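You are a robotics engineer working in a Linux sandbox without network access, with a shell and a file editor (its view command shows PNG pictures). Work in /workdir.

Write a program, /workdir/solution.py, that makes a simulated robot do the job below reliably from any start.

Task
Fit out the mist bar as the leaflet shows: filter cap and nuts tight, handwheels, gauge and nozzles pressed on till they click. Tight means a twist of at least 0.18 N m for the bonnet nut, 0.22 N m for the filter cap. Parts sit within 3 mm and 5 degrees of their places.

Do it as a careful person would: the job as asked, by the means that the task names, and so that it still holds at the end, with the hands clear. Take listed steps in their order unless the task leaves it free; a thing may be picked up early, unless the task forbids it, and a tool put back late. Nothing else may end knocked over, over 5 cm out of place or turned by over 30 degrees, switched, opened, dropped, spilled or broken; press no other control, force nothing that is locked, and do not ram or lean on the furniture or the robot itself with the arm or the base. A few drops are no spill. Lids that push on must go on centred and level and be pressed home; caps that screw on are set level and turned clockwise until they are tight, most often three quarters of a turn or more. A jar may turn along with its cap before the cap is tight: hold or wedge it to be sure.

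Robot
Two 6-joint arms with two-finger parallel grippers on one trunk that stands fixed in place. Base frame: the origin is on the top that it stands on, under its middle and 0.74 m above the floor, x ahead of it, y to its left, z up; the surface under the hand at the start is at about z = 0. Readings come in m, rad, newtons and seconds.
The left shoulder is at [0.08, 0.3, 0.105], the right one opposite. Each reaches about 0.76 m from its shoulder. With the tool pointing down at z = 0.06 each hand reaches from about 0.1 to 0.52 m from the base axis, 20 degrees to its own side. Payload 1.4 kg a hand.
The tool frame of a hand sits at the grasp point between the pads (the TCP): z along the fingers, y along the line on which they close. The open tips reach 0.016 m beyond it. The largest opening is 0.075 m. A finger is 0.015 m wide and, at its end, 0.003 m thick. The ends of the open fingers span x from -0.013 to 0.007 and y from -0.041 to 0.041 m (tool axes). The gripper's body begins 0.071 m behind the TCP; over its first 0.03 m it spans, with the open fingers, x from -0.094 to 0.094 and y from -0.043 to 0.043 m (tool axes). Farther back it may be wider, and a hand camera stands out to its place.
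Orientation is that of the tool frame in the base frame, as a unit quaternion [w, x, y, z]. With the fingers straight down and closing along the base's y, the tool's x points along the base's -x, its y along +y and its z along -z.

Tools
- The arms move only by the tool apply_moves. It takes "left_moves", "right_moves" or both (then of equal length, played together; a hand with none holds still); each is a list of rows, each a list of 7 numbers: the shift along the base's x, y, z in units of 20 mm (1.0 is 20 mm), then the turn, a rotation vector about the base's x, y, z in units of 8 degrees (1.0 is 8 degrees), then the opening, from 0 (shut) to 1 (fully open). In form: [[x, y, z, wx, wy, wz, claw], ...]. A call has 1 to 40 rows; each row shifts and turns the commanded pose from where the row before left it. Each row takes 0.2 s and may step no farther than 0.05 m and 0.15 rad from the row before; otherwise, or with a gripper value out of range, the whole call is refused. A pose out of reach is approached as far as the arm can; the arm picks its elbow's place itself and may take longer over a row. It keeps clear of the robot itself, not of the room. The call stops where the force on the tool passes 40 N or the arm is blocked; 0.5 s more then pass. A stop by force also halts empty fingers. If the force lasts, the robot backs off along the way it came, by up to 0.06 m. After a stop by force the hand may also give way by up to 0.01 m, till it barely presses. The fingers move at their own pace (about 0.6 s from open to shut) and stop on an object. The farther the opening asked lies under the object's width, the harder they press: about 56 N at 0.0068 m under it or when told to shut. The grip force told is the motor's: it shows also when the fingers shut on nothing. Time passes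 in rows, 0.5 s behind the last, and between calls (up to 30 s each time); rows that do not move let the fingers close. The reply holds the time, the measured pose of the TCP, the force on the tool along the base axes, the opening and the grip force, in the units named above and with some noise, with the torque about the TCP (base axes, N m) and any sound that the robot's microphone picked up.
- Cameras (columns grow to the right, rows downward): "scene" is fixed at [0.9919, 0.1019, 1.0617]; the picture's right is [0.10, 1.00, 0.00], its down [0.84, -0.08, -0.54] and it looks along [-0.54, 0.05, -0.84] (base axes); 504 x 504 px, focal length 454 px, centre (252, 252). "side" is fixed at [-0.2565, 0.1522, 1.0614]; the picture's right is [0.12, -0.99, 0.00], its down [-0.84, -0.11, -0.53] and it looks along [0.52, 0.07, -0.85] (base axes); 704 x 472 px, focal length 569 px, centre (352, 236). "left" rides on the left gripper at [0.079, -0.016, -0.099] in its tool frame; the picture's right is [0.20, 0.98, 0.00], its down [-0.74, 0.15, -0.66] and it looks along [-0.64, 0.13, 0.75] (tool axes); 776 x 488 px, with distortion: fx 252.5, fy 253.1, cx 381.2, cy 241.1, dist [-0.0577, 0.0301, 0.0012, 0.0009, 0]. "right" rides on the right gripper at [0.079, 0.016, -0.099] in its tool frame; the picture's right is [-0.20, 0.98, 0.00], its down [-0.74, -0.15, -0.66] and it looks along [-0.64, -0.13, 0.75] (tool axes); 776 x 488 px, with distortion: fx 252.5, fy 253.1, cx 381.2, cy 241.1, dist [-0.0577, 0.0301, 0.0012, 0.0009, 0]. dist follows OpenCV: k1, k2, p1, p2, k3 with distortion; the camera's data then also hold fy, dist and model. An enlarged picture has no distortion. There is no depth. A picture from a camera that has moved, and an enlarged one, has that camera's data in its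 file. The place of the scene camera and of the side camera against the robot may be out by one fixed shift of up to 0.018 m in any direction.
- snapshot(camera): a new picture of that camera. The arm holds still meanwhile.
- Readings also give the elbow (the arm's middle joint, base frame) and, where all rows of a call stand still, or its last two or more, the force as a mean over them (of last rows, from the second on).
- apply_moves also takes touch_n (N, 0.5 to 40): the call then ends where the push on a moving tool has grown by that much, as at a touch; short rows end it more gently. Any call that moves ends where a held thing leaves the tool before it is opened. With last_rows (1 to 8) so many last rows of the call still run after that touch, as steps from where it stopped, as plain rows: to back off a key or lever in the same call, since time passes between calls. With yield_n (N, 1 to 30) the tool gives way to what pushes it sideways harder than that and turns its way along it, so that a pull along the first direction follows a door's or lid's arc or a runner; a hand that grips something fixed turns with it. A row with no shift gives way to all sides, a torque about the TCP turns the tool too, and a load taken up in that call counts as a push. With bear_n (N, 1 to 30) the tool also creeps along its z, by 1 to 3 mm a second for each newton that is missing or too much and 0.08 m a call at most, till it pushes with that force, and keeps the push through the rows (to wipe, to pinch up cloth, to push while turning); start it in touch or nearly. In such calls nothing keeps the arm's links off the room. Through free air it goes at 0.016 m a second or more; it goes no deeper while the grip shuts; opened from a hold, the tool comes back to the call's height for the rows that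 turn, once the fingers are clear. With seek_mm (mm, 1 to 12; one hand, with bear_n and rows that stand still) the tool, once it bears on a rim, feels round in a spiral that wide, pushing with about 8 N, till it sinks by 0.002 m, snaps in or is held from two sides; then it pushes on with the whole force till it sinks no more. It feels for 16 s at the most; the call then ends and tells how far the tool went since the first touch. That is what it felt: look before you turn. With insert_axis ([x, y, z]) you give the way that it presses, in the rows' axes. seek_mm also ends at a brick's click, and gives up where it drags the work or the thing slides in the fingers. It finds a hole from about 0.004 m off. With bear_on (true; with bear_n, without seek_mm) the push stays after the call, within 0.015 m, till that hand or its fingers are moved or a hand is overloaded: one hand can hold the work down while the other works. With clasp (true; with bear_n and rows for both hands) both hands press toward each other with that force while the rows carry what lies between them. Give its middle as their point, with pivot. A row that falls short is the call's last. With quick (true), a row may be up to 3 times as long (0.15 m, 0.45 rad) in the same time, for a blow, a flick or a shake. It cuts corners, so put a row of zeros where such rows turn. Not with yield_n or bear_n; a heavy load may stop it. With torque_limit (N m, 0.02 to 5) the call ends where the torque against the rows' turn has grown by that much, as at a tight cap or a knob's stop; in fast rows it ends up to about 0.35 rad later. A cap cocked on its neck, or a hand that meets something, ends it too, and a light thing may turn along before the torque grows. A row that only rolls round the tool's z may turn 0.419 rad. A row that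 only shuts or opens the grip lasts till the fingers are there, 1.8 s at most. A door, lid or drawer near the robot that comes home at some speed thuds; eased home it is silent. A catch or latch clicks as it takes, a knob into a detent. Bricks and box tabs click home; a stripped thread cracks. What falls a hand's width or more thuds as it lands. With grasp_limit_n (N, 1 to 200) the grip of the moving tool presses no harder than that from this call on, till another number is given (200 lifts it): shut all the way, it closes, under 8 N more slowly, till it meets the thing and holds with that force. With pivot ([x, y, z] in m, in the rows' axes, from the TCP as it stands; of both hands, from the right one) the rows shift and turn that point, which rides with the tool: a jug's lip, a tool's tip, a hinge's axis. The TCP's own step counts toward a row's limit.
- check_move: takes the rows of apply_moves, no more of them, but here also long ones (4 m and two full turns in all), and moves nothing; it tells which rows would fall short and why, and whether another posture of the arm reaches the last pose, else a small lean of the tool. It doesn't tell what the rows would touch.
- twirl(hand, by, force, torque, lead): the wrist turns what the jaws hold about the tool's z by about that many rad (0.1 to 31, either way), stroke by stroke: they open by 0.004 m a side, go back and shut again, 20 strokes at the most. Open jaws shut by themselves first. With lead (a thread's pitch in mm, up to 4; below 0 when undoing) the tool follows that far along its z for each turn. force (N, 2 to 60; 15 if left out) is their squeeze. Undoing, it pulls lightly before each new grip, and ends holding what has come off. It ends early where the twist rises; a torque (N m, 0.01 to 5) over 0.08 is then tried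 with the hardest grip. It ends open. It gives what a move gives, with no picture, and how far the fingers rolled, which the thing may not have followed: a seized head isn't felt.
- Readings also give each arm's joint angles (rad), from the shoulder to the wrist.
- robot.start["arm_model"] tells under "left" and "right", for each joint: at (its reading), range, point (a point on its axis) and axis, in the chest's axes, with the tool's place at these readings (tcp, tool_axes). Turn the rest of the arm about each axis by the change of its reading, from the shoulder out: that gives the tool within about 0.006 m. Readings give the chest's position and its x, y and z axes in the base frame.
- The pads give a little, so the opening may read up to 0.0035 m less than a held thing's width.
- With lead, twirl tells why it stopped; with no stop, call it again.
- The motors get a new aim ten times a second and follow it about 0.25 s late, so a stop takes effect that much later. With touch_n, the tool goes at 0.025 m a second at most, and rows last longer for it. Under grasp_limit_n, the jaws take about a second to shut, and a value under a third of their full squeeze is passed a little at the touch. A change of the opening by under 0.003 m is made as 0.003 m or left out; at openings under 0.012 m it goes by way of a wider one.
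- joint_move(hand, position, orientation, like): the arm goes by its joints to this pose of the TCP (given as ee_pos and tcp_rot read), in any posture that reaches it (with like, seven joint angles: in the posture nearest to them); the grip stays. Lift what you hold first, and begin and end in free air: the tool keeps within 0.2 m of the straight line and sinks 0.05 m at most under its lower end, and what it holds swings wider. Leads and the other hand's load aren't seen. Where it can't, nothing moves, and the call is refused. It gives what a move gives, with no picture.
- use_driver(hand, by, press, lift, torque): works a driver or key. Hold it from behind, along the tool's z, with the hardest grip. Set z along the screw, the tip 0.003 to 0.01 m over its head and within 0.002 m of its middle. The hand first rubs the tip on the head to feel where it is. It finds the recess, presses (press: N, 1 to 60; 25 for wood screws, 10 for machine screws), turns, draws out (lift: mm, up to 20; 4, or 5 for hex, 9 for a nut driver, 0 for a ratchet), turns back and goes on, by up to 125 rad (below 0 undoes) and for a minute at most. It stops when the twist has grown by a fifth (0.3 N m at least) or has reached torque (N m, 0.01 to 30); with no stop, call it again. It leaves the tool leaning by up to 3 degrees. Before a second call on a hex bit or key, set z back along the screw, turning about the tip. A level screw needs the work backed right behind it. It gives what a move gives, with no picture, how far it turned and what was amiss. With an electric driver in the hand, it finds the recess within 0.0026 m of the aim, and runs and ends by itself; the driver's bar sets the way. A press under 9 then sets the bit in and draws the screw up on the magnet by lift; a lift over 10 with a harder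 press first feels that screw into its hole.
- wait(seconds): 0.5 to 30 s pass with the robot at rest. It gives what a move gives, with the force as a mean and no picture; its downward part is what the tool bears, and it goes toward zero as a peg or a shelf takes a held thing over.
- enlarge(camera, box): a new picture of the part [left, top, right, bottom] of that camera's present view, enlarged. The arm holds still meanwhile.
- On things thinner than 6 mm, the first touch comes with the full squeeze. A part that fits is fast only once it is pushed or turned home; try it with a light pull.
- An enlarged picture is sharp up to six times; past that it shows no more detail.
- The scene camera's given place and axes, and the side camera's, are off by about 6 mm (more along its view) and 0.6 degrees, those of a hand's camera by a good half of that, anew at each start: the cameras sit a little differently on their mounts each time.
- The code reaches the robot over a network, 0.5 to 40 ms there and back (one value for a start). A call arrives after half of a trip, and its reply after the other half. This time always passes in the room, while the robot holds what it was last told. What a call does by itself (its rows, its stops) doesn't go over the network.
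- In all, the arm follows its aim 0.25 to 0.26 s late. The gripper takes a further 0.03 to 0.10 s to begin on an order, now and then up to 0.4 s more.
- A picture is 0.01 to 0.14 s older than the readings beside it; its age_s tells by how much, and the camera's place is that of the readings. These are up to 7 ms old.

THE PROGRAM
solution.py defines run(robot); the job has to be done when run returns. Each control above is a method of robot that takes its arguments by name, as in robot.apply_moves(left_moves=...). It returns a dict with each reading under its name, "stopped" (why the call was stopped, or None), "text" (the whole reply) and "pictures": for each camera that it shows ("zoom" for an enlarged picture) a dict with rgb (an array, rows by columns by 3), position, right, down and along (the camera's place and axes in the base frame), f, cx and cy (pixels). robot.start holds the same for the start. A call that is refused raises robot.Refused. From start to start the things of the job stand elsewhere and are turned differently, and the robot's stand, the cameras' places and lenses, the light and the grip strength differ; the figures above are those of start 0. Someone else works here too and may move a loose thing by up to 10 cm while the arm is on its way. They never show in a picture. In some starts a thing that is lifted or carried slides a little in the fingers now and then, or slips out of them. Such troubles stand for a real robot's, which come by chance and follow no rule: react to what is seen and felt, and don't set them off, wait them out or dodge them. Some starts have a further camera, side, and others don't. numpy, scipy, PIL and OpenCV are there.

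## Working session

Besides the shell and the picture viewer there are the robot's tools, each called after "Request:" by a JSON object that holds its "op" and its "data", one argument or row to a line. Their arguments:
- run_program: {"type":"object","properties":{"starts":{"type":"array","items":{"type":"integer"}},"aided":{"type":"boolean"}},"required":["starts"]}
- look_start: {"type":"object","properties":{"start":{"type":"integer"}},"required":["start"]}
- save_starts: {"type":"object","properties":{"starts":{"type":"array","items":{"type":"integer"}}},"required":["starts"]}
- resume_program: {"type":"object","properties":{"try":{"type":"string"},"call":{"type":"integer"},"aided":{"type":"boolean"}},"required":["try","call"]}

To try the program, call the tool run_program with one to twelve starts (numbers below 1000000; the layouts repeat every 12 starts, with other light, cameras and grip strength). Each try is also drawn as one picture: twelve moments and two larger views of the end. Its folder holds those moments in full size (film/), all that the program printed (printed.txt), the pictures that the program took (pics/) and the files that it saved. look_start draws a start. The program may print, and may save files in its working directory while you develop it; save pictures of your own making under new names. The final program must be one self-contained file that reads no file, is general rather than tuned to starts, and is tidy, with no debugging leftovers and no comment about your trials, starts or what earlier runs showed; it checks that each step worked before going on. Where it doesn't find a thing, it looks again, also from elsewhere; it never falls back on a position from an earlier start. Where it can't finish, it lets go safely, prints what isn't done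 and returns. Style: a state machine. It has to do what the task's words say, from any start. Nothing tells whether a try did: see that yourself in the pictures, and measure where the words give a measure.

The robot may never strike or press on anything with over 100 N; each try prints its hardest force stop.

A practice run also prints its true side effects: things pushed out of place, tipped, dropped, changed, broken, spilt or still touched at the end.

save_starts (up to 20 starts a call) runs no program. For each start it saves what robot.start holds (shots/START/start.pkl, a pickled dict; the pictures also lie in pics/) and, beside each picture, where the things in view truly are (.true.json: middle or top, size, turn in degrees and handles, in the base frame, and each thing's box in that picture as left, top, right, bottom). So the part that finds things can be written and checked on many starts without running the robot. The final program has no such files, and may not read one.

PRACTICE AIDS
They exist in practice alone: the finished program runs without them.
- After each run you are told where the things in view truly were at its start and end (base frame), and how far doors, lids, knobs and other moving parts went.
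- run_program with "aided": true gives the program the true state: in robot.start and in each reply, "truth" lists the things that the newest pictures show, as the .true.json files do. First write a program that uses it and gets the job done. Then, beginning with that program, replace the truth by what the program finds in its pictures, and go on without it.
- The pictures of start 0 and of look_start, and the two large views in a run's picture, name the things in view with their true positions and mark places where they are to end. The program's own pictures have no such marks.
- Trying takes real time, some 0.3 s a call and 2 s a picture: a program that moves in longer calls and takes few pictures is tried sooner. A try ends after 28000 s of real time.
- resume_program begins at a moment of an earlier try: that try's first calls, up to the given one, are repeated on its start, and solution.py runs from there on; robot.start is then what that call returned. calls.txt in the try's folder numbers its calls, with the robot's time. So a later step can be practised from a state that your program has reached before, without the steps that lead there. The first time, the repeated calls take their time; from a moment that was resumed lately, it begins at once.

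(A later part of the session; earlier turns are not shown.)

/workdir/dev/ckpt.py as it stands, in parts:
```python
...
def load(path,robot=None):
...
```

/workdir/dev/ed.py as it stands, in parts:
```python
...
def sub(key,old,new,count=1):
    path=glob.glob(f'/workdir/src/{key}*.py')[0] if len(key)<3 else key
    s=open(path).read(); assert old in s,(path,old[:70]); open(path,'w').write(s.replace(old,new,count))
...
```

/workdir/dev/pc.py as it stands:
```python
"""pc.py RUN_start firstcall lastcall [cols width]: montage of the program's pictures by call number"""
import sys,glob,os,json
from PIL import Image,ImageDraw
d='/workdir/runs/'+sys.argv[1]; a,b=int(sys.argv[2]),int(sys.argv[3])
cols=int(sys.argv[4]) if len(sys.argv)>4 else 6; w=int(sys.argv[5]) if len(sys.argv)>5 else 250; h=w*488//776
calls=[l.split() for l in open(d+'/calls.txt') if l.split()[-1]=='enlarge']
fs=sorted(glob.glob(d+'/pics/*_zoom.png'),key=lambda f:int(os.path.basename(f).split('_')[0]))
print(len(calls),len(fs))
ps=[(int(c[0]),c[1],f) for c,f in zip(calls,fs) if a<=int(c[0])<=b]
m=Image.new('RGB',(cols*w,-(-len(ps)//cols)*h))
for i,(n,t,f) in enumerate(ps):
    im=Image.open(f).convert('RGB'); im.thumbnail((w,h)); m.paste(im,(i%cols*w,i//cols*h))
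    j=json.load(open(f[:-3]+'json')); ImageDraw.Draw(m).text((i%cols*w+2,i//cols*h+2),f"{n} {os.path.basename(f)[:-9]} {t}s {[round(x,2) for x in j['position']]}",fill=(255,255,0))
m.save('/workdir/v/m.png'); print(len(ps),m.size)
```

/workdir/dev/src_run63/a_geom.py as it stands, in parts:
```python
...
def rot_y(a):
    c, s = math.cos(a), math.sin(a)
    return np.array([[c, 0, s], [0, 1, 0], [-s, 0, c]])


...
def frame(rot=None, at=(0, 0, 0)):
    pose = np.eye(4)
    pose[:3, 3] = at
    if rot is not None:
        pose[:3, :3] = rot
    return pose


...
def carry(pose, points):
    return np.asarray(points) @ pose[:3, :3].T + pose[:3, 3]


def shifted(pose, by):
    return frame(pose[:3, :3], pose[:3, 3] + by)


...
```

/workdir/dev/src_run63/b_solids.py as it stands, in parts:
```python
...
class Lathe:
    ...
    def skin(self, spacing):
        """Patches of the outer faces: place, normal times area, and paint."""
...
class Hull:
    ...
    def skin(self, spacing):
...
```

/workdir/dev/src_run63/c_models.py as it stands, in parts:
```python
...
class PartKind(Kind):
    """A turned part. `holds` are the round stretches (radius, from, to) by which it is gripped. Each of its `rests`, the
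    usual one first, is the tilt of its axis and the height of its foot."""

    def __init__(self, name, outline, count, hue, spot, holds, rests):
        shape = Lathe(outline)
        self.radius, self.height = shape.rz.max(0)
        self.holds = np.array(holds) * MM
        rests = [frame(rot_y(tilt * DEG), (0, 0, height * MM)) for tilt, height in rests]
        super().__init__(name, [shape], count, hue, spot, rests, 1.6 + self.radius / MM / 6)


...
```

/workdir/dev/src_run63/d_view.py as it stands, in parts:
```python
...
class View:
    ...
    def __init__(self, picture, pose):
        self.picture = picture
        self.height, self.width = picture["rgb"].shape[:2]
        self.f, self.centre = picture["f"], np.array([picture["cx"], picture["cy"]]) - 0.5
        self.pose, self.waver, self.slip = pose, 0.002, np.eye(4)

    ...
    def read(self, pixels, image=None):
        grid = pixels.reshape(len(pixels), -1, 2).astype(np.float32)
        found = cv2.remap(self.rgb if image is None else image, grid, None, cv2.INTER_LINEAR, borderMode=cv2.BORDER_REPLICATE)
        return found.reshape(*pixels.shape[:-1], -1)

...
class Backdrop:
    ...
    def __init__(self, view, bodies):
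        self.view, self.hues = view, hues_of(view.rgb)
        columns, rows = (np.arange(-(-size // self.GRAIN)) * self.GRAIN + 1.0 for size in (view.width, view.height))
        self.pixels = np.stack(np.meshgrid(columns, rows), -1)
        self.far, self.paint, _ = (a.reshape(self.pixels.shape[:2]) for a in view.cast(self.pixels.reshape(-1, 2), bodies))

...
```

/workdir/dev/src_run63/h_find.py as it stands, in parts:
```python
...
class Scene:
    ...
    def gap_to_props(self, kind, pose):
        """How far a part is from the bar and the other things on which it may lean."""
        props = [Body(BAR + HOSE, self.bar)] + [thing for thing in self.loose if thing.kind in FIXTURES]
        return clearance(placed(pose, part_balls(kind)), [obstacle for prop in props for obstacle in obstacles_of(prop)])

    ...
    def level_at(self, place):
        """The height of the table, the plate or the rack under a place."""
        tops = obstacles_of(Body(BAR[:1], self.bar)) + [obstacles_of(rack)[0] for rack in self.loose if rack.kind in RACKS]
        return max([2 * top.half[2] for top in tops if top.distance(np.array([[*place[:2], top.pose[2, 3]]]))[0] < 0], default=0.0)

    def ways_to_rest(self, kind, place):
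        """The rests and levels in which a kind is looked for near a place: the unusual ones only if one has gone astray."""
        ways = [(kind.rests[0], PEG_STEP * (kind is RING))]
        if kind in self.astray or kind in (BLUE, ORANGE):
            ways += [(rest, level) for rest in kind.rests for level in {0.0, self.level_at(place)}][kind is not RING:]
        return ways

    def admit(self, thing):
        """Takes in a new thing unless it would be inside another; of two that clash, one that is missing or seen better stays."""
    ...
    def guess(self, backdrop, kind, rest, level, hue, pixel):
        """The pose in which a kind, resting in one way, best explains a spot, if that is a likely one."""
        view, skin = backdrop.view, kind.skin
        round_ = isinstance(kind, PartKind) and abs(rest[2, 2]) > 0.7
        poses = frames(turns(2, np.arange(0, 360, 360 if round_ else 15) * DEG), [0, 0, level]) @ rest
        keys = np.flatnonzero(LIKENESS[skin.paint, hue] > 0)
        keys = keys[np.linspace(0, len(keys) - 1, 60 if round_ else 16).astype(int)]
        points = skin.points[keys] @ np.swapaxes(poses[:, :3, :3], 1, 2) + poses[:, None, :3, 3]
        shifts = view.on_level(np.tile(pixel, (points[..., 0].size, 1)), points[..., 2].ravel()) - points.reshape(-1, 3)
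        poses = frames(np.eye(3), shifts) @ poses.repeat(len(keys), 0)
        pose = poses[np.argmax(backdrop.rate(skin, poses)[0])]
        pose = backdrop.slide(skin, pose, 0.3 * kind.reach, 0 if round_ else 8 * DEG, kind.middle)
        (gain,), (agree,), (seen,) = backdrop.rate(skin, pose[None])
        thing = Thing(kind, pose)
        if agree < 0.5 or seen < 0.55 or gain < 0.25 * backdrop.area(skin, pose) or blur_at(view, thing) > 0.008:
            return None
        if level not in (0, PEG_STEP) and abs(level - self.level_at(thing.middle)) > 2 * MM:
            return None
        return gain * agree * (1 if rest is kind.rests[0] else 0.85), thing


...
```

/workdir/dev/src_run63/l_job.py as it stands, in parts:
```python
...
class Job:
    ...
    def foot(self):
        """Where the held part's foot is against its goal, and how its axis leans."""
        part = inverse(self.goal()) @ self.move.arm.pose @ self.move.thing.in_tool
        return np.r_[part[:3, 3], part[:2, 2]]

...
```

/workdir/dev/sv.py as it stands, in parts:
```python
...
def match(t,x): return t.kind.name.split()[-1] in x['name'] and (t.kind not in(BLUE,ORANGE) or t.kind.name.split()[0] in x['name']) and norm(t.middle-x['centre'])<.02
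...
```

```bash
cd /workdir; cat > dev/t140.py <<'E'
"""elbow angle at each 'enter' against how the nudge went"""
import pickle,sys,glob,re,numpy as np
rows=[]
for d in sorted(sum([glob.glob(f'/workdir/runs/{r}_start*') for r in sys.argv[1:]],[])):
    try: L=pickle.load(open(d+'/log.pkl','rb'))['log']; T=open(d+'/log.txt',errors='ignore').read().splitlines()
    except Exception as e: continue
    by={e['n']:e for e in L}; side=kind=None; k=0
    for i,l in enumerate(T):
        m=re.match(r'(\d+) t\S+ MOVE (\D+) \[.*\] (left|right) ',l)
        if m: kind,side=m[2],m[3]; k=0
        m=re.match(r'(\d+) t\S+ > enter',l)
        if m:
            n=int(m[1]); k+=1
            while n>0 and side+'_joint angles' not in by.get(n,{'r':{}})['r']: n-=1
            if n==0: continue
            q=by[n]['r'][side+'_joint angles']
            nxt=[x for x in T[i+1:i+8] if '> ' in x][:1]
            nud=[x for x in T[i+1:i+4] if 'nudged' in x][:1]
            rows.append((q[3],d[-12:],n,kind,side,k,nud[0].split('nudged')[1] if nud else '',nxt[0].split('>')[1] if nxt else ''))
rows.sort(); print(len(rows))
for r in rows[:28]: print(*r)
q=np.array([r[0] for r in rows]); ok=np.array(['push_home' in r[-1] for r in rows])
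for a,b in zip([0,.7,.8,.9,1,1.2,1.5,2],[.7,.8,.9,1,1.2,1.5,2,4]): s=(q>=a)&(q<b); print(a,b,s.sum(),ok[s].mean() if s.any() else '')
E
python dev/t140.py 041 045 048 058 063
```

```text
1067
0.506 /041_start25 1188 orange nozzle right 2  [-0.3 0.4 22.3 9.5 -2.4]  push_home
0.508 /041_start25 1173 orange nozzle right 1  [-1.8 0.5 16.4 4.3 -15.2]  back_off
0.517 /045_start37 1419 orange nozzle right 4  [0.5 -0.8 16.4 -7.1 6.3]  push_home
0.517 /045_start38 1447 blue nozzle right 2  [-2.8 0. 19.1 -12.5 -6.1]  push_home
0.517 /045_start43 1498 orange nozzle right 4  [0.3 -1.6 20.5 -5.1 -4. ]  push_home
0.525 /045_start40 1041 gauge left 1  [-1.7 -1.6 20.9 28.7 2.8]  push_home
0.529 /045_start38 1362 orange nozzle right 1  [2. 0.1 23.5 -2.1 -14.5]  push_home
0.532 /041_start31 1357 orange nozzle right 1  [-0.9 -0.3 24.7 2.8 -3. ]  push_home
0.534 /045_start43 1477 orange nozzle right 2  [-0.4 -0.3 17.7 4.4 -7.8]  back_off
0.539 /048_start52 883 gauge left 1  [1. 0.2 23.4 10.1 3. ]  push_home
0.552 /045_start43 1486 orange nozzle right 3  [-1. 1.5 22.9 8.3 -14. ]  back_off
0.565 /045_start37 1377 orange nozzle right 2  [0.9 -0.3 22.1 0.7 3.6]  back_off
0.569 /041_start29 952 handwheel right 1  [0.1 -0.2 17.7 3.6 8.9]  push_home
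0.571 /058_start84 611 cartridge right 2  [-1.6 -0.5 29.6 -19.7 4.8]  push_home
0.574 /041_start33 1119 blue nozzle left 1  [0.7 -0. 12.7 -11. 11.9]  push_home
0.595 /041_start26 1365 blue nozzle right 1  [2. 0.5 14. -14.4 -6.2]  push_home
0.599 /041_start34 337 cartridge right 1  [0.1 0.6 28.8 2.3 3.6]  push_home
0.599 /045_start37 1401 orange nozzle right 3  [2.1 -0.5 13.5 -3.9 3.7]  back_off
0.614 /041_start35 1147 handwheel left 1  [-0. -0. 14.6 4.8 4.3]  push_home
0.618 /058_start95 1030 handwheel left 1  [-0.1 -0.3 15.3 3.8 1. ]  push_home
0.62 /045_start38 1436 blue nozzle right 1  [-1.2 0. 23.2 9.2 -1. ]  back_off
0.625 /041_start33 1231 orange nozzle right 1  [-1.2 -0. 21.5 10.3 -10. ]  push_home
0.635 /058_start84 598 cartridge right 1  [-0.1 -0.3 34.9 3.4 -2.5]  back_off
0.637 /041_start28 1016 gauge left 1  [-0.1 0.3 19. 19.9 -14.7]  push_home
0.639 /045_start43 1464 orange nozzle right 1  [4.3 -0.6 13.7 -17.4 -4.9]  back_off
0.646 063_start107 1017 handwheel left 1  [-5. 0.8 68.8 -53.4 2.8]  push_home
0.648 /041_start34 967 handwheel right 1  [0.2 -0.3 17.6 12.1 -3.7]  push_home
0.649 063_start107 1398 handwheel left 6  [1.1 1. 18. -10.6 -16.3]  back_off
0 0.7 36 0.7222222222222222
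0.7 0.8 23 0.9130434782608695
0.8 0.9 50 0.7
0.9 1 46 0.9130434782608695
1 1.2 143 0.9440559440559441
1.2 1.5 244 0.9139344262295082
1.5 2 446 0.9103139013452914
2 4 79 0.7848101265822784
```

```bash
cd /workdir; sed -n 275,389p src/j_grasp.py; for r in 041 045 048 058 063; do for d in runs/${r}_start*; do [ -f $d/log.txt ] && awk -v d=$d '/ MOVE /{k=$4" "$5} /LOST/{print d,k,$0}' $d/log.txt | cut -c1-120; done; done
```

```text
def free_places(scene, thing, rests, chance, count):
    """Poses in which a part could be laid on a clear, well seen bit of the table, the handiest first."""
    cells = carry(scene.bar, CELLS[(scene.unseen < 0.3) & (from_edge(CELLS) > 0.15)]) * [1, 1, 0]
    taken = Room(scene, scene.arms[0], [thing]).things + PARKED_GUARDS["left"] + PARKED_GUARDS["right"]
    taken += [obstacles_of(Body(EASEL, leaflet.pose), 0.03)[0] for leaflet in scene.all_of(LEAFLET)]
    space = clearance(np.c_[cells + [0, 0, 0.015], np.zeros(len(cells))][:, None], taken, 0.1) - thing.kind.reach
    out = np.array([np.linalg.norm(cells[:, :2] - shoulder(side)[:2], axis=1) for side in SIDES])
    handy = (space > 0.02) & (np.abs(out - 0.39).min(0) < 0.13) & (out.min(0) > 0.2) & (cells[:, 0] > 0.12)
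    costs = 3 * shortfall(space, 0, 0.06) + 3 * np.linalg.norm(cells - thing.middle, axis=1) + chance.uniform(0, 1.5, len(cells))
    for index in itertools.islice(itertools.cycle(np.flatnonzero(handy)[np.argsort(costs[handy])][:count]), count):
        rest = rests[chance.integers(len(rests))]
        yield frame(rot_z(chance.uniform(-math.pi, math.pi)), cells[index]) @ frame(None, -carry(rest, thing.kind.middle) * [1, 1, 0]) @ rest, costs[index] / 2


def handy_rests(thing):
    """The ways in which a part is laid down on its way: upright, or on its side if it is long or isn't upright yet."""
    kind = thing.kind
    return [rest for rest in kind.rests if rest[2, 2] > 0.9 or rest[2, 2] > -0.5 and (thing.pose[2, 2] < 0.7 or kind.height > 5 * kind.radius)]


def picks_of(scene, things):
    """The things and the stations at which they can be taken, the easiest first."""
    picks = [(thing, pick_station(scene, arm, thing)) for thing in things for arm in scene.arms]
    return sorted(((thing, pick) for thing, pick in picks if np.isfinite(pick.best).any()), key=lambda pair: pair[1].least)


def relays(scene, thing, pick, puts, chance, later):
    """Moves to places on the table, each with the cost of going on from there, in a later scene, to one of some stations."""
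    for pose, cost in free_places(scene, thing, handy_rests(thing), chance, 48):
        move = Move(thing, pick, Station(Room(scene, pick.arm, [thing]), thing.kind, pose, 0.012, wanted=np.isfinite(pick.best), grasps=pick.grasps))
        if np.isfinite(move.cost):
            laid = Thing(thing.kind, pose, 1)
            onward = [Move(laid, Station(Room(later, put.arm, [thing]), thing.kind, pose, 0.013, wanted=np.isfinite(put.best)), put) for put in puts]
            move.cost += cost + 3 + min([next_move.cost for next_move in onward] + [30])
            yield move


def cheapest(moves, enough=11):
    """The first of some moves that is cheap enough, or else the cheapest that can be made."""
    best = None
    for move in moves:
        best = move if move.cost < (best.cost if best else np.inf) else best
        if move.cost < enough:
            break
    return best


def plan_move(scene, seat, chance):
    """The best move that brings a part to a seat, or to a place from which that can be done."""
    on_it = [thing for thing in scene.all_of(seat.kind) if norm((thing.middle - (scene.bar @ seat.pose)[:3, 3])[:2]) < 0.03]
    puts = [seat_station(Room(scene, arm, on_it), seat) for arm in scene.arms]
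    puts = [put for put in puts if np.isfinite(put.best).any()]
    picks = picks_of(scene, on_it or scene.all_of(seat.kind)) if puts else []
    direct = [Move(thing, pick, put, seat) for thing, pick in picks for put in puts if put.arm is pick.arm and put.grasps is pick.grasps]
    return cheapest(itertools.chain(sorted(direct, key=lambda move: move.cost),
                                    *(relays(scene, thing, pick, puts, chance, scene) for thing, pick in picks[:2])))


def levelling(bar, ring):
    """The motion that turns a cocked ring level, or nearly, just under the rim, with its low side drawn up against the neck."""
    lean, rim = ring.pose[:3, 2] * [1, 1, 0], carry(bar @ NECK.pose, (NECK.entry - NECK.home - 3.5 * MM) * UP)
    turn = rot_vec(np.cross(lean, UP) * min(1, 21 * DEG / (norm(lean) + 1e-9)))
    return frame(turn, rim - 2.5 * MM * lean / max(norm(lean), 0.25)) @ frame(None, -ring.middle)


def plan_levelling(scene, seat):
    """A move that seats a ring which has stayed on the rim, or None."""
    moves = []
    for ring, arm in itertools.product(scene.all_of(RING), scene.arms):
        if seat is NECK and norm(ring.middle - carry(scene.bar @ seat.pose, 0.02 * UP)) < 0.025:
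            room = Room(scene, arm, [ring])
            station = Station(room, RING, ring.pose, 0.012, grasps=Grasps(across()))
            level = levelling(scene.bar, ring) @ station.tools
            station.costs += 150 * station.tools[..., 2, 1] ** 2 + tool_costs(room, level, station.opening, RISE)
            station.costs += sight_costs(room, frame(None, RISE * UP) @ station.tools, seat) + 3 * (station.tools[..., 2, 2] + 0.9) ** 2
            moves.append(Move(ring, station, station, seat))
    return cheapest(moves, 0)


def effort(scene, thing):
    """What the easiest grasp on a thing costs."""
    return min((pick.least for _, pick in picks_of(scene, [thing])), default=np.inf)


def plan_relay(scene, thing, chance, later):
    """The best move that lays a part down in a handier place."""
    seat = next(seat for seats in STEPS for seat in seats if seat.kind is thing.kind)
    puts = [seat_station(Room(later, arm), seat) for arm in scene.arms]
    return cheapest(move for _, pick in picks_of(scene, [thing]) for move in relays(scene, thing, pick, puts, chance, later))


def without_parts(scene):
    bare = copy.copy(scene)
    bare.loose = [thing for thing in scene.loose if thing.kind in FIXTURES]
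    return bare


def plan_rescue(scene, thing, chance):
    """A move that takes a part out from where the parts on the bar would later hem it in, or None if there is no need."""
    step, own = next((index, seat) for index, seats in enumerate(STEPS) for seat in seats if seat.kind is thing.kind)
    later = without_parts(scene)
    later.fitted = [Thing(seat.kind, seat.pose) for seats in STEPS[:step + 1] for seat in seats if seat is not own]
    then = effort(later, thing)
    return None if then < 6 or then <= effort(scene, thing) + 1.2 else plan_relay(scene, thing, chance, later)


def plan_clearing(scene, kind, chance):
    """A move that takes another part out of the way of the hand that would grasp one of a kind, or None."""
    for thing, pick in picks_of(without_parts(scene), scene.all_of(kind)):
        hand = placed(pick.tool(np.argmin(pick.best + pick.grasps.cost)), hand_balls(pick.arm.side, pick.opening))
        for other in scene.loose:
            if other.kind in PARTS and other is not thing and clearance(hand, obstacles_of(other)) < 8 * MM:
                if move := plan_relay(scene, other, chance, scene):
                    return move
    return None
runs/041_start30 gauge [300.2 1057 t2077 LOST 0
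runs/045_start43 gauge [539.8 1133 t2172 LOST 0
runs/058_start86 sealing ring 153 t334 LOST 0
runs/058_start95 gauge [163.6 1067 t2189 LOST 0
runs/063_start100 gauge [465.9 979 t1945 LOST 0
runs/063_start107 handwheel [141.3 1061 t2149 LOST 0
```

```bash
cd /workdir; cat dev/pv.py | head -70; sed -n '/^class Backdrop/,$p' src/d_view.py | head -130
```

```text
"""Views of a run from its pics/ folder and checkpoints: at(run, n) -> job, view (the picture taken at call n)"""
from t23 import *
import json,re,glob
from mont import mont
def job_at(run,n,after=True):
    fs=sorted(glob.glob(f'/workdir/runs/{run}/c*.pkl')); ns=[int(re.search(r'c(\d+)_',f).group(1)) for f in fs]
    k=min(m for m in ns if m>=n) if after else max(m for m in ns if m<=n)
    return ckpt.load([f for f,m in zip(fs,ns) if m==k][0],Fake)[0]
def pic_near(run,pose):
    best=None
    for f in sorted(glob.glob(f'/workdir/runs/{run}/pics/*_zoom.json')):
        j=json.load(open(f)); d=norm(np.array(j['position'])-pose[:3,3])+.1*norm(np.array(j['along'])-pose[:3,2])
        if best is None or d<best[0]-1e-9: best=(d,f,j)
    return best
def pics_of(run): return sorted(glob.glob(f'/workdir/runs/{run}/pics/*_zoom.png'))
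def at(run,n):
    """the checkpoint must be at the same posture as the picture"""
    job=job_at(run,n); arm=job.move.arm; sc=job.scene
    shot_=cv2.resize(cv2.imread(sorted(glob.glob(f'/workdir/runs/{run}/s{n:04d}_*.jpg'))[0]),(97,61),interpolation=cv2.INTER_AREA).astype(float)
    raw=tool_pose(arm.side,arm.read)@arm.mount; c=[]
    for f in pics_of(run):
        j=json.load(open(f[:-3]+'json'))
        if norm(np.array(j['position'])-raw[:3,3])<.04: c.append((np.abs(cv2.resize(cv2.imread(f),(97,61),interpolation=cv2.INTER_AREA)-shot_).mean(),f,j))
    _,f,j=min(c,key=lambda x:x[0]); j['rgb']=cv2.imread(f)[:,:,::-1]
    v=View(j,arm.camera((arm.read,arm.lag))@(inverse(raw)@picture_pose(j) if norm(np.array(j['position'])-raw[:3,3])>.001 else np.eye(4))); v.arm,v.reading,v.gap,v.zoom=arm,(arm.read,arm.lag),arm.gap,j['f']/253; v.other_joints=sc.other(arm).joints; v.note=str(n)
    return job,v
def draw(v,bodies,others=(),gamma=1.,scale=1,all_=False):
    im=(255*(v.picture['rgb'][:,:,::-1]/255.)**gamma).astype(np.uint8); im=cv2.resize(im,None,fx=scale,fy=scale,interpolation=cv2.INTER_CUBIC)
    for b in bodies:
        px=v.project(contours_of(b,v.pose[:3,3])[0])[0] if all_ else Outline(v,b,list(others),7.0).pixels
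        for p in px: cv2.circle(im,tuple(int(x) for x in ((p+.5)*scale-.5)*8),7,(255,0,255),-1,cv2.LINE_AA,3)
    cv2.putText(im,v.note,(4,16),0,.6,(0,0,255),2); return im
def views(run,first,last,job=None):
    """replays the readings from the checkpoint at or before `first`, and yields (call, job, view) for each enlarge up to `last`"""
    fs=sorted(glob.glob(f'/workdir/runs/{run}/c*.pkl')); k,f=max((int(re.search(r'c(\d+)_',f).group(1)),f) for f in fs if int(re.search(r'c(\d+)_',f).group(1))<first or f==fs[0])
    job=job or ckpt.load(f,Fake)[0]; sc=job.scene
    log=pickle.load(open(f'/workdir/runs/{run}/log.pkl','rb'))['log']
    pics=sorted(glob.glob(f'/workdir/runs/{run}/pics/*_zoom.json'),key=lambda f:int(re.search(r'(\d+)_zoom',f).group(1)))
    zooms=[e['n'] for e in log if e['name']=='enlarge']; pics=dict(zip(zooms[::-1],pics[::-1]))
    for e in log:
        if not k<e['n']<=last: continue
        if e['name'] in('apply_moves','joint_move'):
            side=e['args'].get('hand') or ('left' if 'left_moves' in e['args'] else 'right')
            next(a for a in sc.arms if a.side==side).take(e['r'])
        if e['name']=='enlarge' and e['n']>=first:
            arm=next(a for a in sc.arms if a.side==e['args']['camera']); j=json.load(open(pics[e['n']])); j['rgb']=cv2.imread(pics[e['n']][:-4]+'png')[:,:,::-1].copy()
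            v=View(j,arm.camera((arm.read,arm.lag))); box=e['args']['box']
            v.arm,v.reading,v.gap,v.zoom=arm,(arm.read,arm.lag),arm.gap,776/(box[2]-box[0]); v.other_joints=sc.other(arm).joints; v.note=str(e['n'])
            yield e['n'],job,v
class Backdrop:
    """The hues of a view beside what the bodies known so far should show there."""

    GRAIN = 3

    def __init__(self, view, bodies):
        self.view, self.hues = view, hues_of(view.rgb)
        columns, rows = (np.arange(-(-size // self.GRAIN)) * self.GRAIN + 1.0 for size in (view.width, view.height))
        self.pixels = np.stack(np.meshgrid(columns, rows), -1)
        self.far, self.paint, _ = (a.reshape(self.pixels.shape[:2]) for a in view.cast(self.pixels.reshape(-1, 2), bodies))

    def add(self, body, kind):
        (middle,), (depth,) = self.view.project(carry(body.pose, kind.middle))
        size = 2.5 * kind.reach * self.view.f / max(depth - kind.reach, 1e-3)
        near = np.nonzero((np.abs(self.pixels - middle) < size).all(-1))
        if len(near[0]):
            far, paint, owner = self.view.cast(self.pixels[near], [body])
            first = (owner == 0) & (far < self.far[near] + 5 * MM)
            near = tuple(index[first] for index in near)
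            self.far[near], self.paint[near] = far[first], paint[first]

    def rate(self, skin, poses):
        """For each pose of a skin: how much better it would explain the picture (as an area), how well its hues agree
        (up to 1), and which share of it is in sight."""
        eye = self.view.pose[:3, 3]
        local = np.einsum("nji,nj->ni", poses[:, :3, :3], eye - poses[:, :3, 3])
        far = np.linalg.norm(local[:, None] - skin.points, axis=-1)
        area = np.maximum(local @ skin.faces.T - (skin.points * skin.faces).sum(1), 0) / far * (far.mean() / far.mean(1, keepdims=True)) ** 2
        points = skin.points @ np.swapaxes(poses[:, :3, :3], 1, 2) + poses[:, None, :3, 3]
        pixels, depth = self.view.project(points.reshape(-1, 3))
        shown = (self.view.shows(pixels, 0) & (depth > 0.02)).reshape(area.shape)
        u, v = np.moveaxis(np.where(shown[..., None], pixels.reshape(*area.shape, 2) + 0.5, 0).astype(int), -1, 0)
        cell, hues = (v // self.GRAIN, u // self.GRAIN), self.hues[v, u]
        seen = area * (shown & (far < self.far[cell] + 8 * MM))
        agree = (seen * LIKENESS[skin.paint, hues]).sum(1)
        gain = (agree - (seen * LIKENESS[self.paint[cell], hues]).sum(1)) / 2
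        return gain, agree / (seen.sum(1) + 1e-12), seen.sum(1) / (area.sum(1) + 1e-12)

    def area(self, skin, pose):
        toward = unit((self.view.pose[:3, 3] - carry(pose, skin.points[0])) @ pose[:3, :3])
        return np.maximum(skin.faces @ toward, 0).sum()

    def slide(self, skin, pose, reach, turn=0.0, about=(0, 0, 0)):
        """Slides and turns a pose on its level to where it explains the picture best."""
        moves = np.array(list(itertools.product((0, -1, 1, -2, 2), (0, -1, 1, -2, 2), (0, -1, 1) if turn else (0,)))) / [2, 2, 1]
        for share in (1, 0.5, 0.25, 0.12):
            rots, pivot = turns(2, moves[:, 2] * turn * share), carry(pose, about)
            poses = frames(rots, pivot - rots @ pivot + moves * [1, 1, 0] * reach * share) @ pose
            pose = poses[np.argmax(self.rate(skin, poses)[0])]
        return pose

    def likely(self, skin, pose, doubt):
        """A few poses, within the doubt about one, that explain the picture well."""
        chance, area, firmness = np.random.default_rng(0), self.area(skin, pose), np.linalg.inv(doubt)

        def best(steps, count):
            gain = self.rate(skin, np.array([stepped(pose, step) for step in steps]))[0]
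            return steps[np.argsort(0.01 * area * (steps @ firmness * steps).sum(1) - gain)[:count]]

        steps = best(chance.multivariate_normal(np.zeros(6), doubt, 300), 3)
        return [stepped(pose, best(chance.multivariate_normal(step, doubt / 12, 80), 1)[0]) for step in steps]

    def spots(self, hue, least):
        """The pixel, the half width and the place of each unexplained spot of a hue that is at least that wide."""
        strange = (LIKENESS[self.paint, hue] < 0).astype(np.uint8)
        strange = cv2.erode(strange, np.ones((2, 2), np.uint8)).repeat(self.GRAIN, 0).repeat(self.GRAIN, 1)
        mask = ((self.hues == hue) & strange[:self.view.height, :self.view.width]).astype(np.uint8)
        inside = cv2.distanceTransform(cv2.morphologyEx(mask, cv2.MORPH_CLOSE, np.ones((3, 3), np.uint8)), cv2.DIST_L2, 3)
        count, labels, boxes, _ = cv2.connectedComponentsWithStats((inside > 1).astype(np.uint8))
        for label in range(1, count):
            left, top, width, height = boxes[label, :4]
            box = np.s_[top:top + height, left:left + width]
            v, u = np.add(np.unravel_index(np.argmax(inside[box] * (labels[box] == label)), (height, width)), (top, left))
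            far = self.far[v // self.GRAIN, u // self.GRAIN]
            place = self.view.pose[:3, 3] + self.view.rays([u, v])[0] * far
            size = inside[v, u] * self.view.project(place)[1][0] / self.view.f
            if size > least and far < 0.75:
                yield np.array([u, v], float), size, place


class Outline:
    """The edges that a body should show in a view: where they are and how the colour changes across them."""

    def __init__(self, view, body, others, spacing=5.0):
        points, tangents = contours_of(body, view.pose[:3, 3])
        pixels, depth = view.project(points)
        along = view.project(points + tangents * 0.1)[0] - pixels
        length = np.maximum(np.linalg.norm(along, axis=1), 1e-9)
        stride = np.clip(np.round(spacing / (10 * length)), 1, 6).astype(int)
        index = np.flatnonzero(view.shows(pixels) & (depth > 0.02) & (np.arange(len(points)) % stride == 0))
        across = along[index, ::-1] * [1, -1] / length[index, None]
        run, paint, owner = view.cast(np.r_[pixels[index] - 0.7 * across, pixels[index] + 0.7 * across], [body] + others)
        run, paint, owner = run.reshape(2, -1), paint.reshape(2, -1), owner.reshape(2, -1)
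        far = np.linalg.norm(points[index] - view.pose[:3, 3], axis=1)
        slack = 1.5 * MM + 3 * far / view.f
        seen = (owner == 0).any(0) & ((run > far - slack - 4 * MM * (owner == 0)) | (owner < 0)).all(0)
        colours = PALETTE[paint]
        keep = seen & (np.linalg.norm(colours[1] - colours[0], axis=1) > 35)
        self.index, self.across, self.colours = index[keep], across[keep], colours[:, keep]
        self.points, self.pixels = points[self.index], pixels[self.index]
        self.weight = np.minimum(10 * length[self.index] * stride[self.index] / spacing, 1.0)

    def response(self, before, after):
        """How well a step between two colours agrees with the one expected at each point (0 to 1).
        A paint without a usual colour is taken to have the one that is seen."""
        colours = self.colours[:, :, None]
        expected = np.where(colours[1] > 0, colours[1], after) - np.where(colours[0] > 0, colours[0], before)
        size = np.maximum(np.linalg.norm(expected, axis=-1), 35)
        step = after - before
        agree = np.maximum((step * expected).sum(-1) / size, 0)
        return agree ** 3 / np.maximum((step * step).sum(-1), 1) / size

    def best_shift(self, view, reach):
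        """The shift in the picture, within a reach in pixels, at which the outline as a whole fits best."""
        step = max(1.0, reach / 12)
        image = cv2.GaussianBlur(view.rgb, (0, 0), 0.7 * step)
        span = np.arange(-12, 13) * step
        shifts = np.stack(np.meshgrid(span, span), -1).reshape(-1, 2)
        shifts = shifts[np.linalg.norm(shifts, axis=1) <= reach]
        at, across = self.pixels[:, None] + shifts, self.across[:, None] * (1 + step)
        fit = np.minimum(self.response(view.read(at - across, image), view.read(at + across, image)), 0.6)
        return shifts[np.argmax(self.weight @ fit * (1 - 0.15 * (shifts ** 2).sum(1) / reach ** 2))]

    def search(self, view, reach):
        """How far across the outline the picture's edge lies at each point, and how clear it is."""
        span = np.arange(-math.ceil(reach) - 2, math.ceil(reach) + 3)
        at = self.pixels[:, None] + self.across[:, None] * span[:, None]
        side = self.across[:, None, ::-1] * [1, -1]
        line = (view.read(at) + view.read(at + side) + view.read(at - side)) / 3
        fit = self.response(line[:, :-2], line[:, 2:])
```

```bash
cd /workdir
for x in "041_start30 1057" "058_start95 1067" "045_start43 1133"; do set -- $x; grep -a -B7 "^$2 .*LOST" runs/$1/log.txt | cut -c1-170; echo; done
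python - <<'E'
import pickle,numpy as np
np.set_printoptions(precision=3,suppress=True,linewidth=220)
L=pickle.load(open('runs/063_start106/log.pkl','rb'))
for e in L['log']:
    if 114<=e['n']<=139 and 'right_joint angles' in e['r']:
        r=e['r']; mv=e['args'].get('right_moves')
        print(e['n'],np.array(r['right_joint angles']),np.array(r['right_ee_pos']),np.array(r['right_contact_force']), (np.array(mv)[:,:6].sum(0)*[20,20,20,8,8,8]).round(1) if mv else '', len(mv or ''), r['stopped'] and 'STOP')
E
```

```text
1056 t2075 sight  
1056 t2075 > bring
1056 t2075 > rethink
1056 t2075 rethink: cost 0.136 8.17
1056 t2075 > bring
1057 t2077 cut short: stopped in row 5 (right hand): the held thing left the tool; the commanded pose is now the measured one []
1057 t2077 > lost
1057 t2077 LOST 0

1062 t2183 > grasp
1063 t2184 gap 40.3 width 41.6 force 60.2 [0. -0. -0. -0. 0. -0.2]
1065 t2187 held 1 0.75 110 [0.6 0.5 -0.7 -8.4 1.5 3.1] False
1065 t2187 sight  
1065 t2187 > bring
1067 t2189 cut short: stopped in row 7 (right hand): the held thing left the tool; the commanded pose is now the measured one []
1067 t2189 > lost
1067 t2189 LOST 0

1131 t2166 seat 0.85 82 [-0.9 0.6 0.6]
1131 t2166 fitted 1 0.2 26.9 [-0.5 -1.1 -0.7 18.2 -8.8 -0. ]
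1131 t2166 fitted 4 0.276 40.7 [-0.6 -0.1 9.6 18.1 -36.7 -0. ]
1131 t2166 fitted 8 0.309 42 [-0.9 -0.4 12.3 0.9 -7. 0. ]
1131 t2166 INSPECT gauge felt False seen False [0. 0. 12.2] [0. 0.] 
1131 t2166 > retake
1133 t2172 > lost
1133 t2172 LOST 0

114 [ 0.96   0.731  0.     1.084  0.853  1.025 -0.75 ] [0.312 0.165 0.079] [2.1 2.6 0.2] [ 29.1 168.6 -83.4  27.2 -16.6  88.1] 24 None
116 [ 0.958  0.738  0.     1.154  0.784  1.002 -0.749] [0.309 0.166 0.06 ] [-2.5 -1.8 -0.8] [ -3.2   0.2 -22.6  -0.1   1.4   0.2] 9 None
118 [ 0.958  0.738  0.     1.152  0.784  1.007 -0.749] [0.309 0.166 0.059] [-2.1 -2.1 -1. ] [ 2.  -0.7 -3.1 -0.3 -0.2 -0.3] 4 None
119 [ 0.958  0.74   0.     1.154  0.782  1.007 -0.749] [0.309 0.166 0.059] [-2.  -2.5  0.7] [ -0.8  -1.1 -13.7  -1.3   0.9  -0. ] 2 None
120 [ 0.958  0.742  0.     1.154  0.782  1.007 -0.749] [0.309 0.166 0.058] [-2.1 -2.6  1.7] [-0.2 -0.3 -3.  -0.3  0.2  0. ] 2 None
121 [ 0.958  0.747  0.     1.154  0.778  1.007 -0.749] [0.31  0.166 0.055] [-5.3 -6.8 -0.7] [-0.2 -0.3 -3.  -0.3  0.2  0. ] 2 None
122 [ 0.958  0.749  0.     1.154  0.777  1.007 -0.749] [0.31  0.166 0.055] [-1.4 -3.3  1.5] [-0.2 -0.3 -3.  -0.3  0.2 -0. ] 2 None
123 [ 0.958  0.756  0.     1.154  0.773  1.007 -0.749] [0.309 0.167 0.051] [-5.6 -5.8  0.8] [-0.2 -0.3 -3.  -0.3  0.2 -0. ] 2 None
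124 [ 0.958  0.756  0.     1.154  0.773  1.007 -0.749] [0.309 0.167 0.051] [-4.  -6.1  1.6] [-0.1 -0.1 -1.2 -0.1  0.1  0. ] 2 None
125 [ 0.951  0.754  0.     1.136  0.77   0.995 -0.749] [0.315 0.169 0.059] [3.  2.8 2. ] [-0.1 -0.1 -1.2 -0.1  0.1 -0. ] 2 STOP
126 [ 0.949  0.754  0.     1.136  0.77   0.995 -0.749] [0.315 0.169 0.059] [0.6 1.  0.2]  0 None
127 [ 0.958  0.731  0.     1.154  0.787  1.002 -0.75 ] [0.308 0.166 0.063] [-2.8 -2.7 -1.8] [-6.1 -3.4  6.6 -0.6 -0.   0.2] 5 None
129 [ 0.96   0.731  0.     1.152  0.778  1.025 -0.749] [0.313 0.166 0.063] [-2.4 -2.6 -1.3] [ 5.4  0.3 -1.1 -0.2 -1.7 -0.7] 4 None
130 [ 0.958  0.731  0.     1.152  0.777  1.04  -0.749] [0.315 0.165 0.062] [ 0.2 -0.9 -0.3] [ 1.4 -0.5 -0.3 -0.2 -0.3 -0.3] 4 None
131 [ 0.96   0.733  0.     1.154  0.777  1.04  -0.749] [0.314 0.165 0.061] [-1.4 -3.3  1.3] [ -0.7  -1.  -13.3  -1.2   0.9  -0. ] 2 None
132 [ 0.958  0.737  0.     1.154  0.777  1.04  -0.749] [0.315 0.165 0.059] [-3.7 -4.8  0.6] [-0.2 -0.3 -3.  -0.3  0.2  0. ] 2 None
133 [ 0.958  0.738  0.     1.154  0.777  1.04  -0.749] [0.315 0.164 0.058] [-1.4 -3.1  1.5] [-0.2 -0.3 -3.  -0.3  0.2 -0. ] 2 None
134 [ 0.96   0.75   0.     1.154  0.777  1.04  -0.749] [0.314 0.164 0.052] [-2.5 -4.6  1.4] [-0.2 -0.3 -3.  -0.3  0.2 -0. ] 2 None
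135 [ 0.96   0.75   0.     1.154  0.777  1.04  -0.749] [0.314 0.164 0.052] [-3.3 -3.6  1.6] [-0.2 -0.3 -2.8 -0.3  0.2  0. ] 2 None
136 [ 0.96   0.752  0.     1.154  0.777  1.04  -0.749] [0.314 0.164 0.051] [-1.1 -1.6  3.3] [-0.2 -0.3 -2.6 -0.2  0.2  0. ] 2 None
137 [ 0.96   0.752  0.     1.154  0.777  1.04  -0.749] [0.314 0.164 0.051] [-2.8 -4.3  3.6] [-0.2 -0.3 -2.2 -0.2  0.1 -0. ] 2 None
138 [ 0.958  0.752  0.     1.154  0.777  1.04  -0.749] [0.315 0.164 0.051] [-5.4 -7.   2.5] [-0.2 -0.3 -2.2 -0.2  0.1  0. ] 2 None
139 [ 0.958  0.75   0.     1.152  0.777  1.04  -0.749] [0.315 0.164 0.052] [-1.2 -0.7  0.4] [ 1.5  2.2 21.8  2.  -1.4 -0. ] 1 None
```

```bash
cd /workdir; grep -a "passed its limit" runs/0[4-6]*/log.txt | cut -c1-140 | head -20; python dev/pc.py 063_start106 115 140 4 480; sed -n 124,133p runs/063_start106/log.txt | cut -c1-160
```

```text
runs/063_start106/log.txt:125 t272 cut short: stopped in row 2 (right hand): the force on the tool passed its limit at 79 N (the readings ar
172 172
3 (1920, 301)
139 t285 ring tip [-0.8 0.1 -0.3] moved [7.3 -0.8 -1.5]
139 t285 > grasp
140 t287 gap 4.1 width 4.6 force 26.6 [0.2 0. 0.2 0.5 -0.1 -0.3]
142 t289 held 1 0.85 152 [1.1 -0.3 1.2 -54.5 -3.8 17.9] False
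142 t289 sight  
142 t289 > bring
142 t289 > rethink
142 t289 rethink: cost 0.883 26.4
142 t289 > bring
144 t293 bar slip [0.1 0.6 1.2]
```

View /workdir/v/m.png

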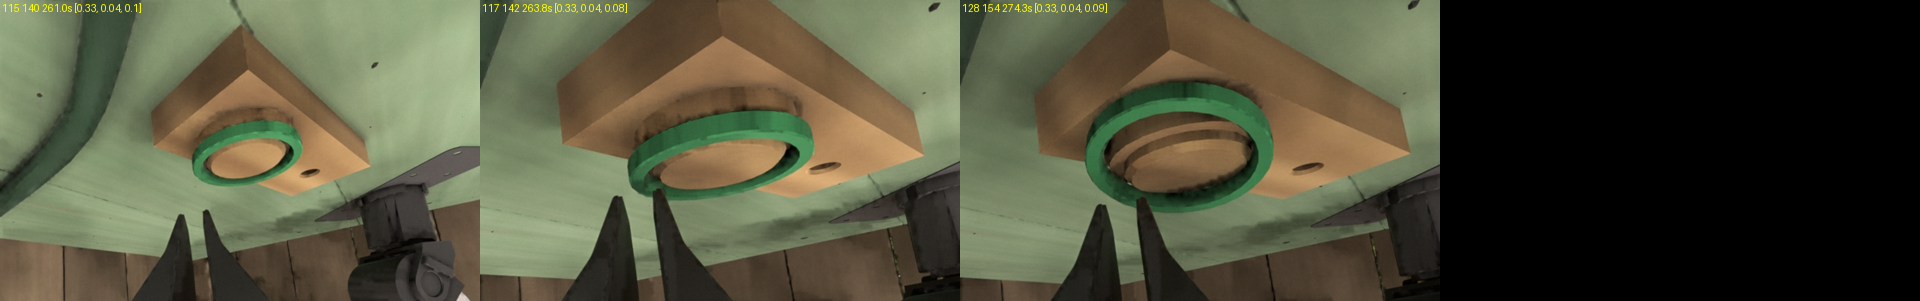

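```bash
cd /workdir; cat > dev/e210.py <<'E'
from ed import *
sub('c','''        rests = [frame(rot_y(tilt * DEG), (0, 0, height * MM)) for tilt, height in rests]
        super().__init__(name, [shape], count, hue, spot, rests, 1.6 + self.radius / MM / 6)
''','''        super().__init__(name, [shape], count, hue, spot, [frame(rot_y(tilt * DEG), (0, 0, height * MM)) for tilt, height in rests],
                         1.6 + self.radius / MM / 6)
        tilts = [frame(rot_y(tilt * DEG)) for tilt in range(18, 180, 18) if all(abs(tilt - rest) > 12 for rest, _ in rests)]
        self.leans = [shifted(pose, -carry(pose, self.skin.points)[:, 2].min() * UP) for pose in tilts]
''')
sub('c','''usual one first, is the tilt of its axis and the height of its foot."""''','''usual one first, is the tilt of its axis and the height of its foot. In its `leans` it rests only against a prop."""''')
sub('h','''            ways += [(rest, level) for rest in kind.rests for level in {0.0, self.level_at(place)}][kind is not RING:]
''','''            ways += [(rest, level) for rest in kind.rests for level in {0.0, self.level_at(place)}][kind is not RING:]
        if kind in self.astray and self.gap_to_props(kind, frame(None, place)) < kind.reach:
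            ways += [(lean, 0.0) for lean in kind.leans]
''')
sub('h','''abs(rest[2, 2]) > 0.7
        poses =''','''abs(rest[2, 2]) > 0.99
        poses =''')
sub('h','''        return gain * agree * (1 if rest is kind.rests[0] else 0.85), thing
''','''        if kind in PARTS and thing.askew and self.gap_to_props(kind, pose) > 6 * MM:
            return None
        return gain * agree * (1 if rest is kind.rests[0] else 0.85), thing
''')
E
cd dev; python e210.py; cd ..; cat dev/t23.py | head -20; sed -n 1,60p src/d_view.py | grep -n -A28 "^PAINTS\|^HUES" | head -70; sed -n '/def look_further/,$p' src/k_survey.py
```

```text
"""Direct pick->seat feasibility on the saved scenes."""
import os; os.environ['OMP_NUM_THREADS']=os.environ['OPENBLAS_NUM_THREADS']='1'
from rep import *
import ckpt
def scene_of(s):
    sc=ckpt.load(f'/workdir/dev/scene{s}.pkl',Fake); ckpt.upgrade(sc); sc.floor=0; sc.astray=set()
    for a in sc.arms: a.read=PARKED.copy(); a.failures=[]; a.push=np.zeros(6)
    for t in sc.loose: t.solids=t.kind.solids; t.absences=0; t.blur=min(t.blur,.003); t.pose=frame(None,t.middle-t.kind.middle) if t.kind is RING else frame(None,t.middle*[1,1,0]) if t.kind in (NUT,WHEEL,CAP) else t.pose
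    for k in FIXTURES+PARTS:
        for t in sorted(sc.all_of(k),key=lambda t:-t.sightings)[k.count:]: sc.loose.remove(t)
    return sc
if __name__=='__main__':
  t0=time.time(); print({k.name:len(grasps_of(k).cost) for k in PARTS},round(time.time()-t0,1))
  for s in map(int,sys.argv[1:]):
    sc=scene_of(s); t0=time.time(); line=[]
    for step in STEPS:
        for seat in step:
            opts=[]
            for arm in sc.arms:
                S=seat_station(Room(sc,arm),seat)
    def look_further(self, places=None):
        """Looks at some places, or else at what hasn't been seen well. Tells whether there was a way to do so."""
        scene, options = self.scene, []
        cells, worth = self.wanted() if places is None else (places, np.ones(len(places)))
        for arm in scene.arms:
            room = Room(scene, arm)
            for joints in room.outlooks(self.chance) if not arm.held else ():
                view = room.camera_view(joints)
                options.append(((past_fingers(view, cells) * sight_of(view, cells)) @ worth / (4 + np.abs(joints - arm.joints).max()), arm, joints))
        for _, arm, joints in sorted(options, key=lambda option: -option[0])[:12]:
            if Room(scene, arm).travel(joints, rest=3):
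                self.glance(arm)
                for place in () if places is None else places:
                    view = scene.look(arm, place, 0.1)
                    scene.see_bar(view)
                    scene.notice(view)
                return True
        return False
```

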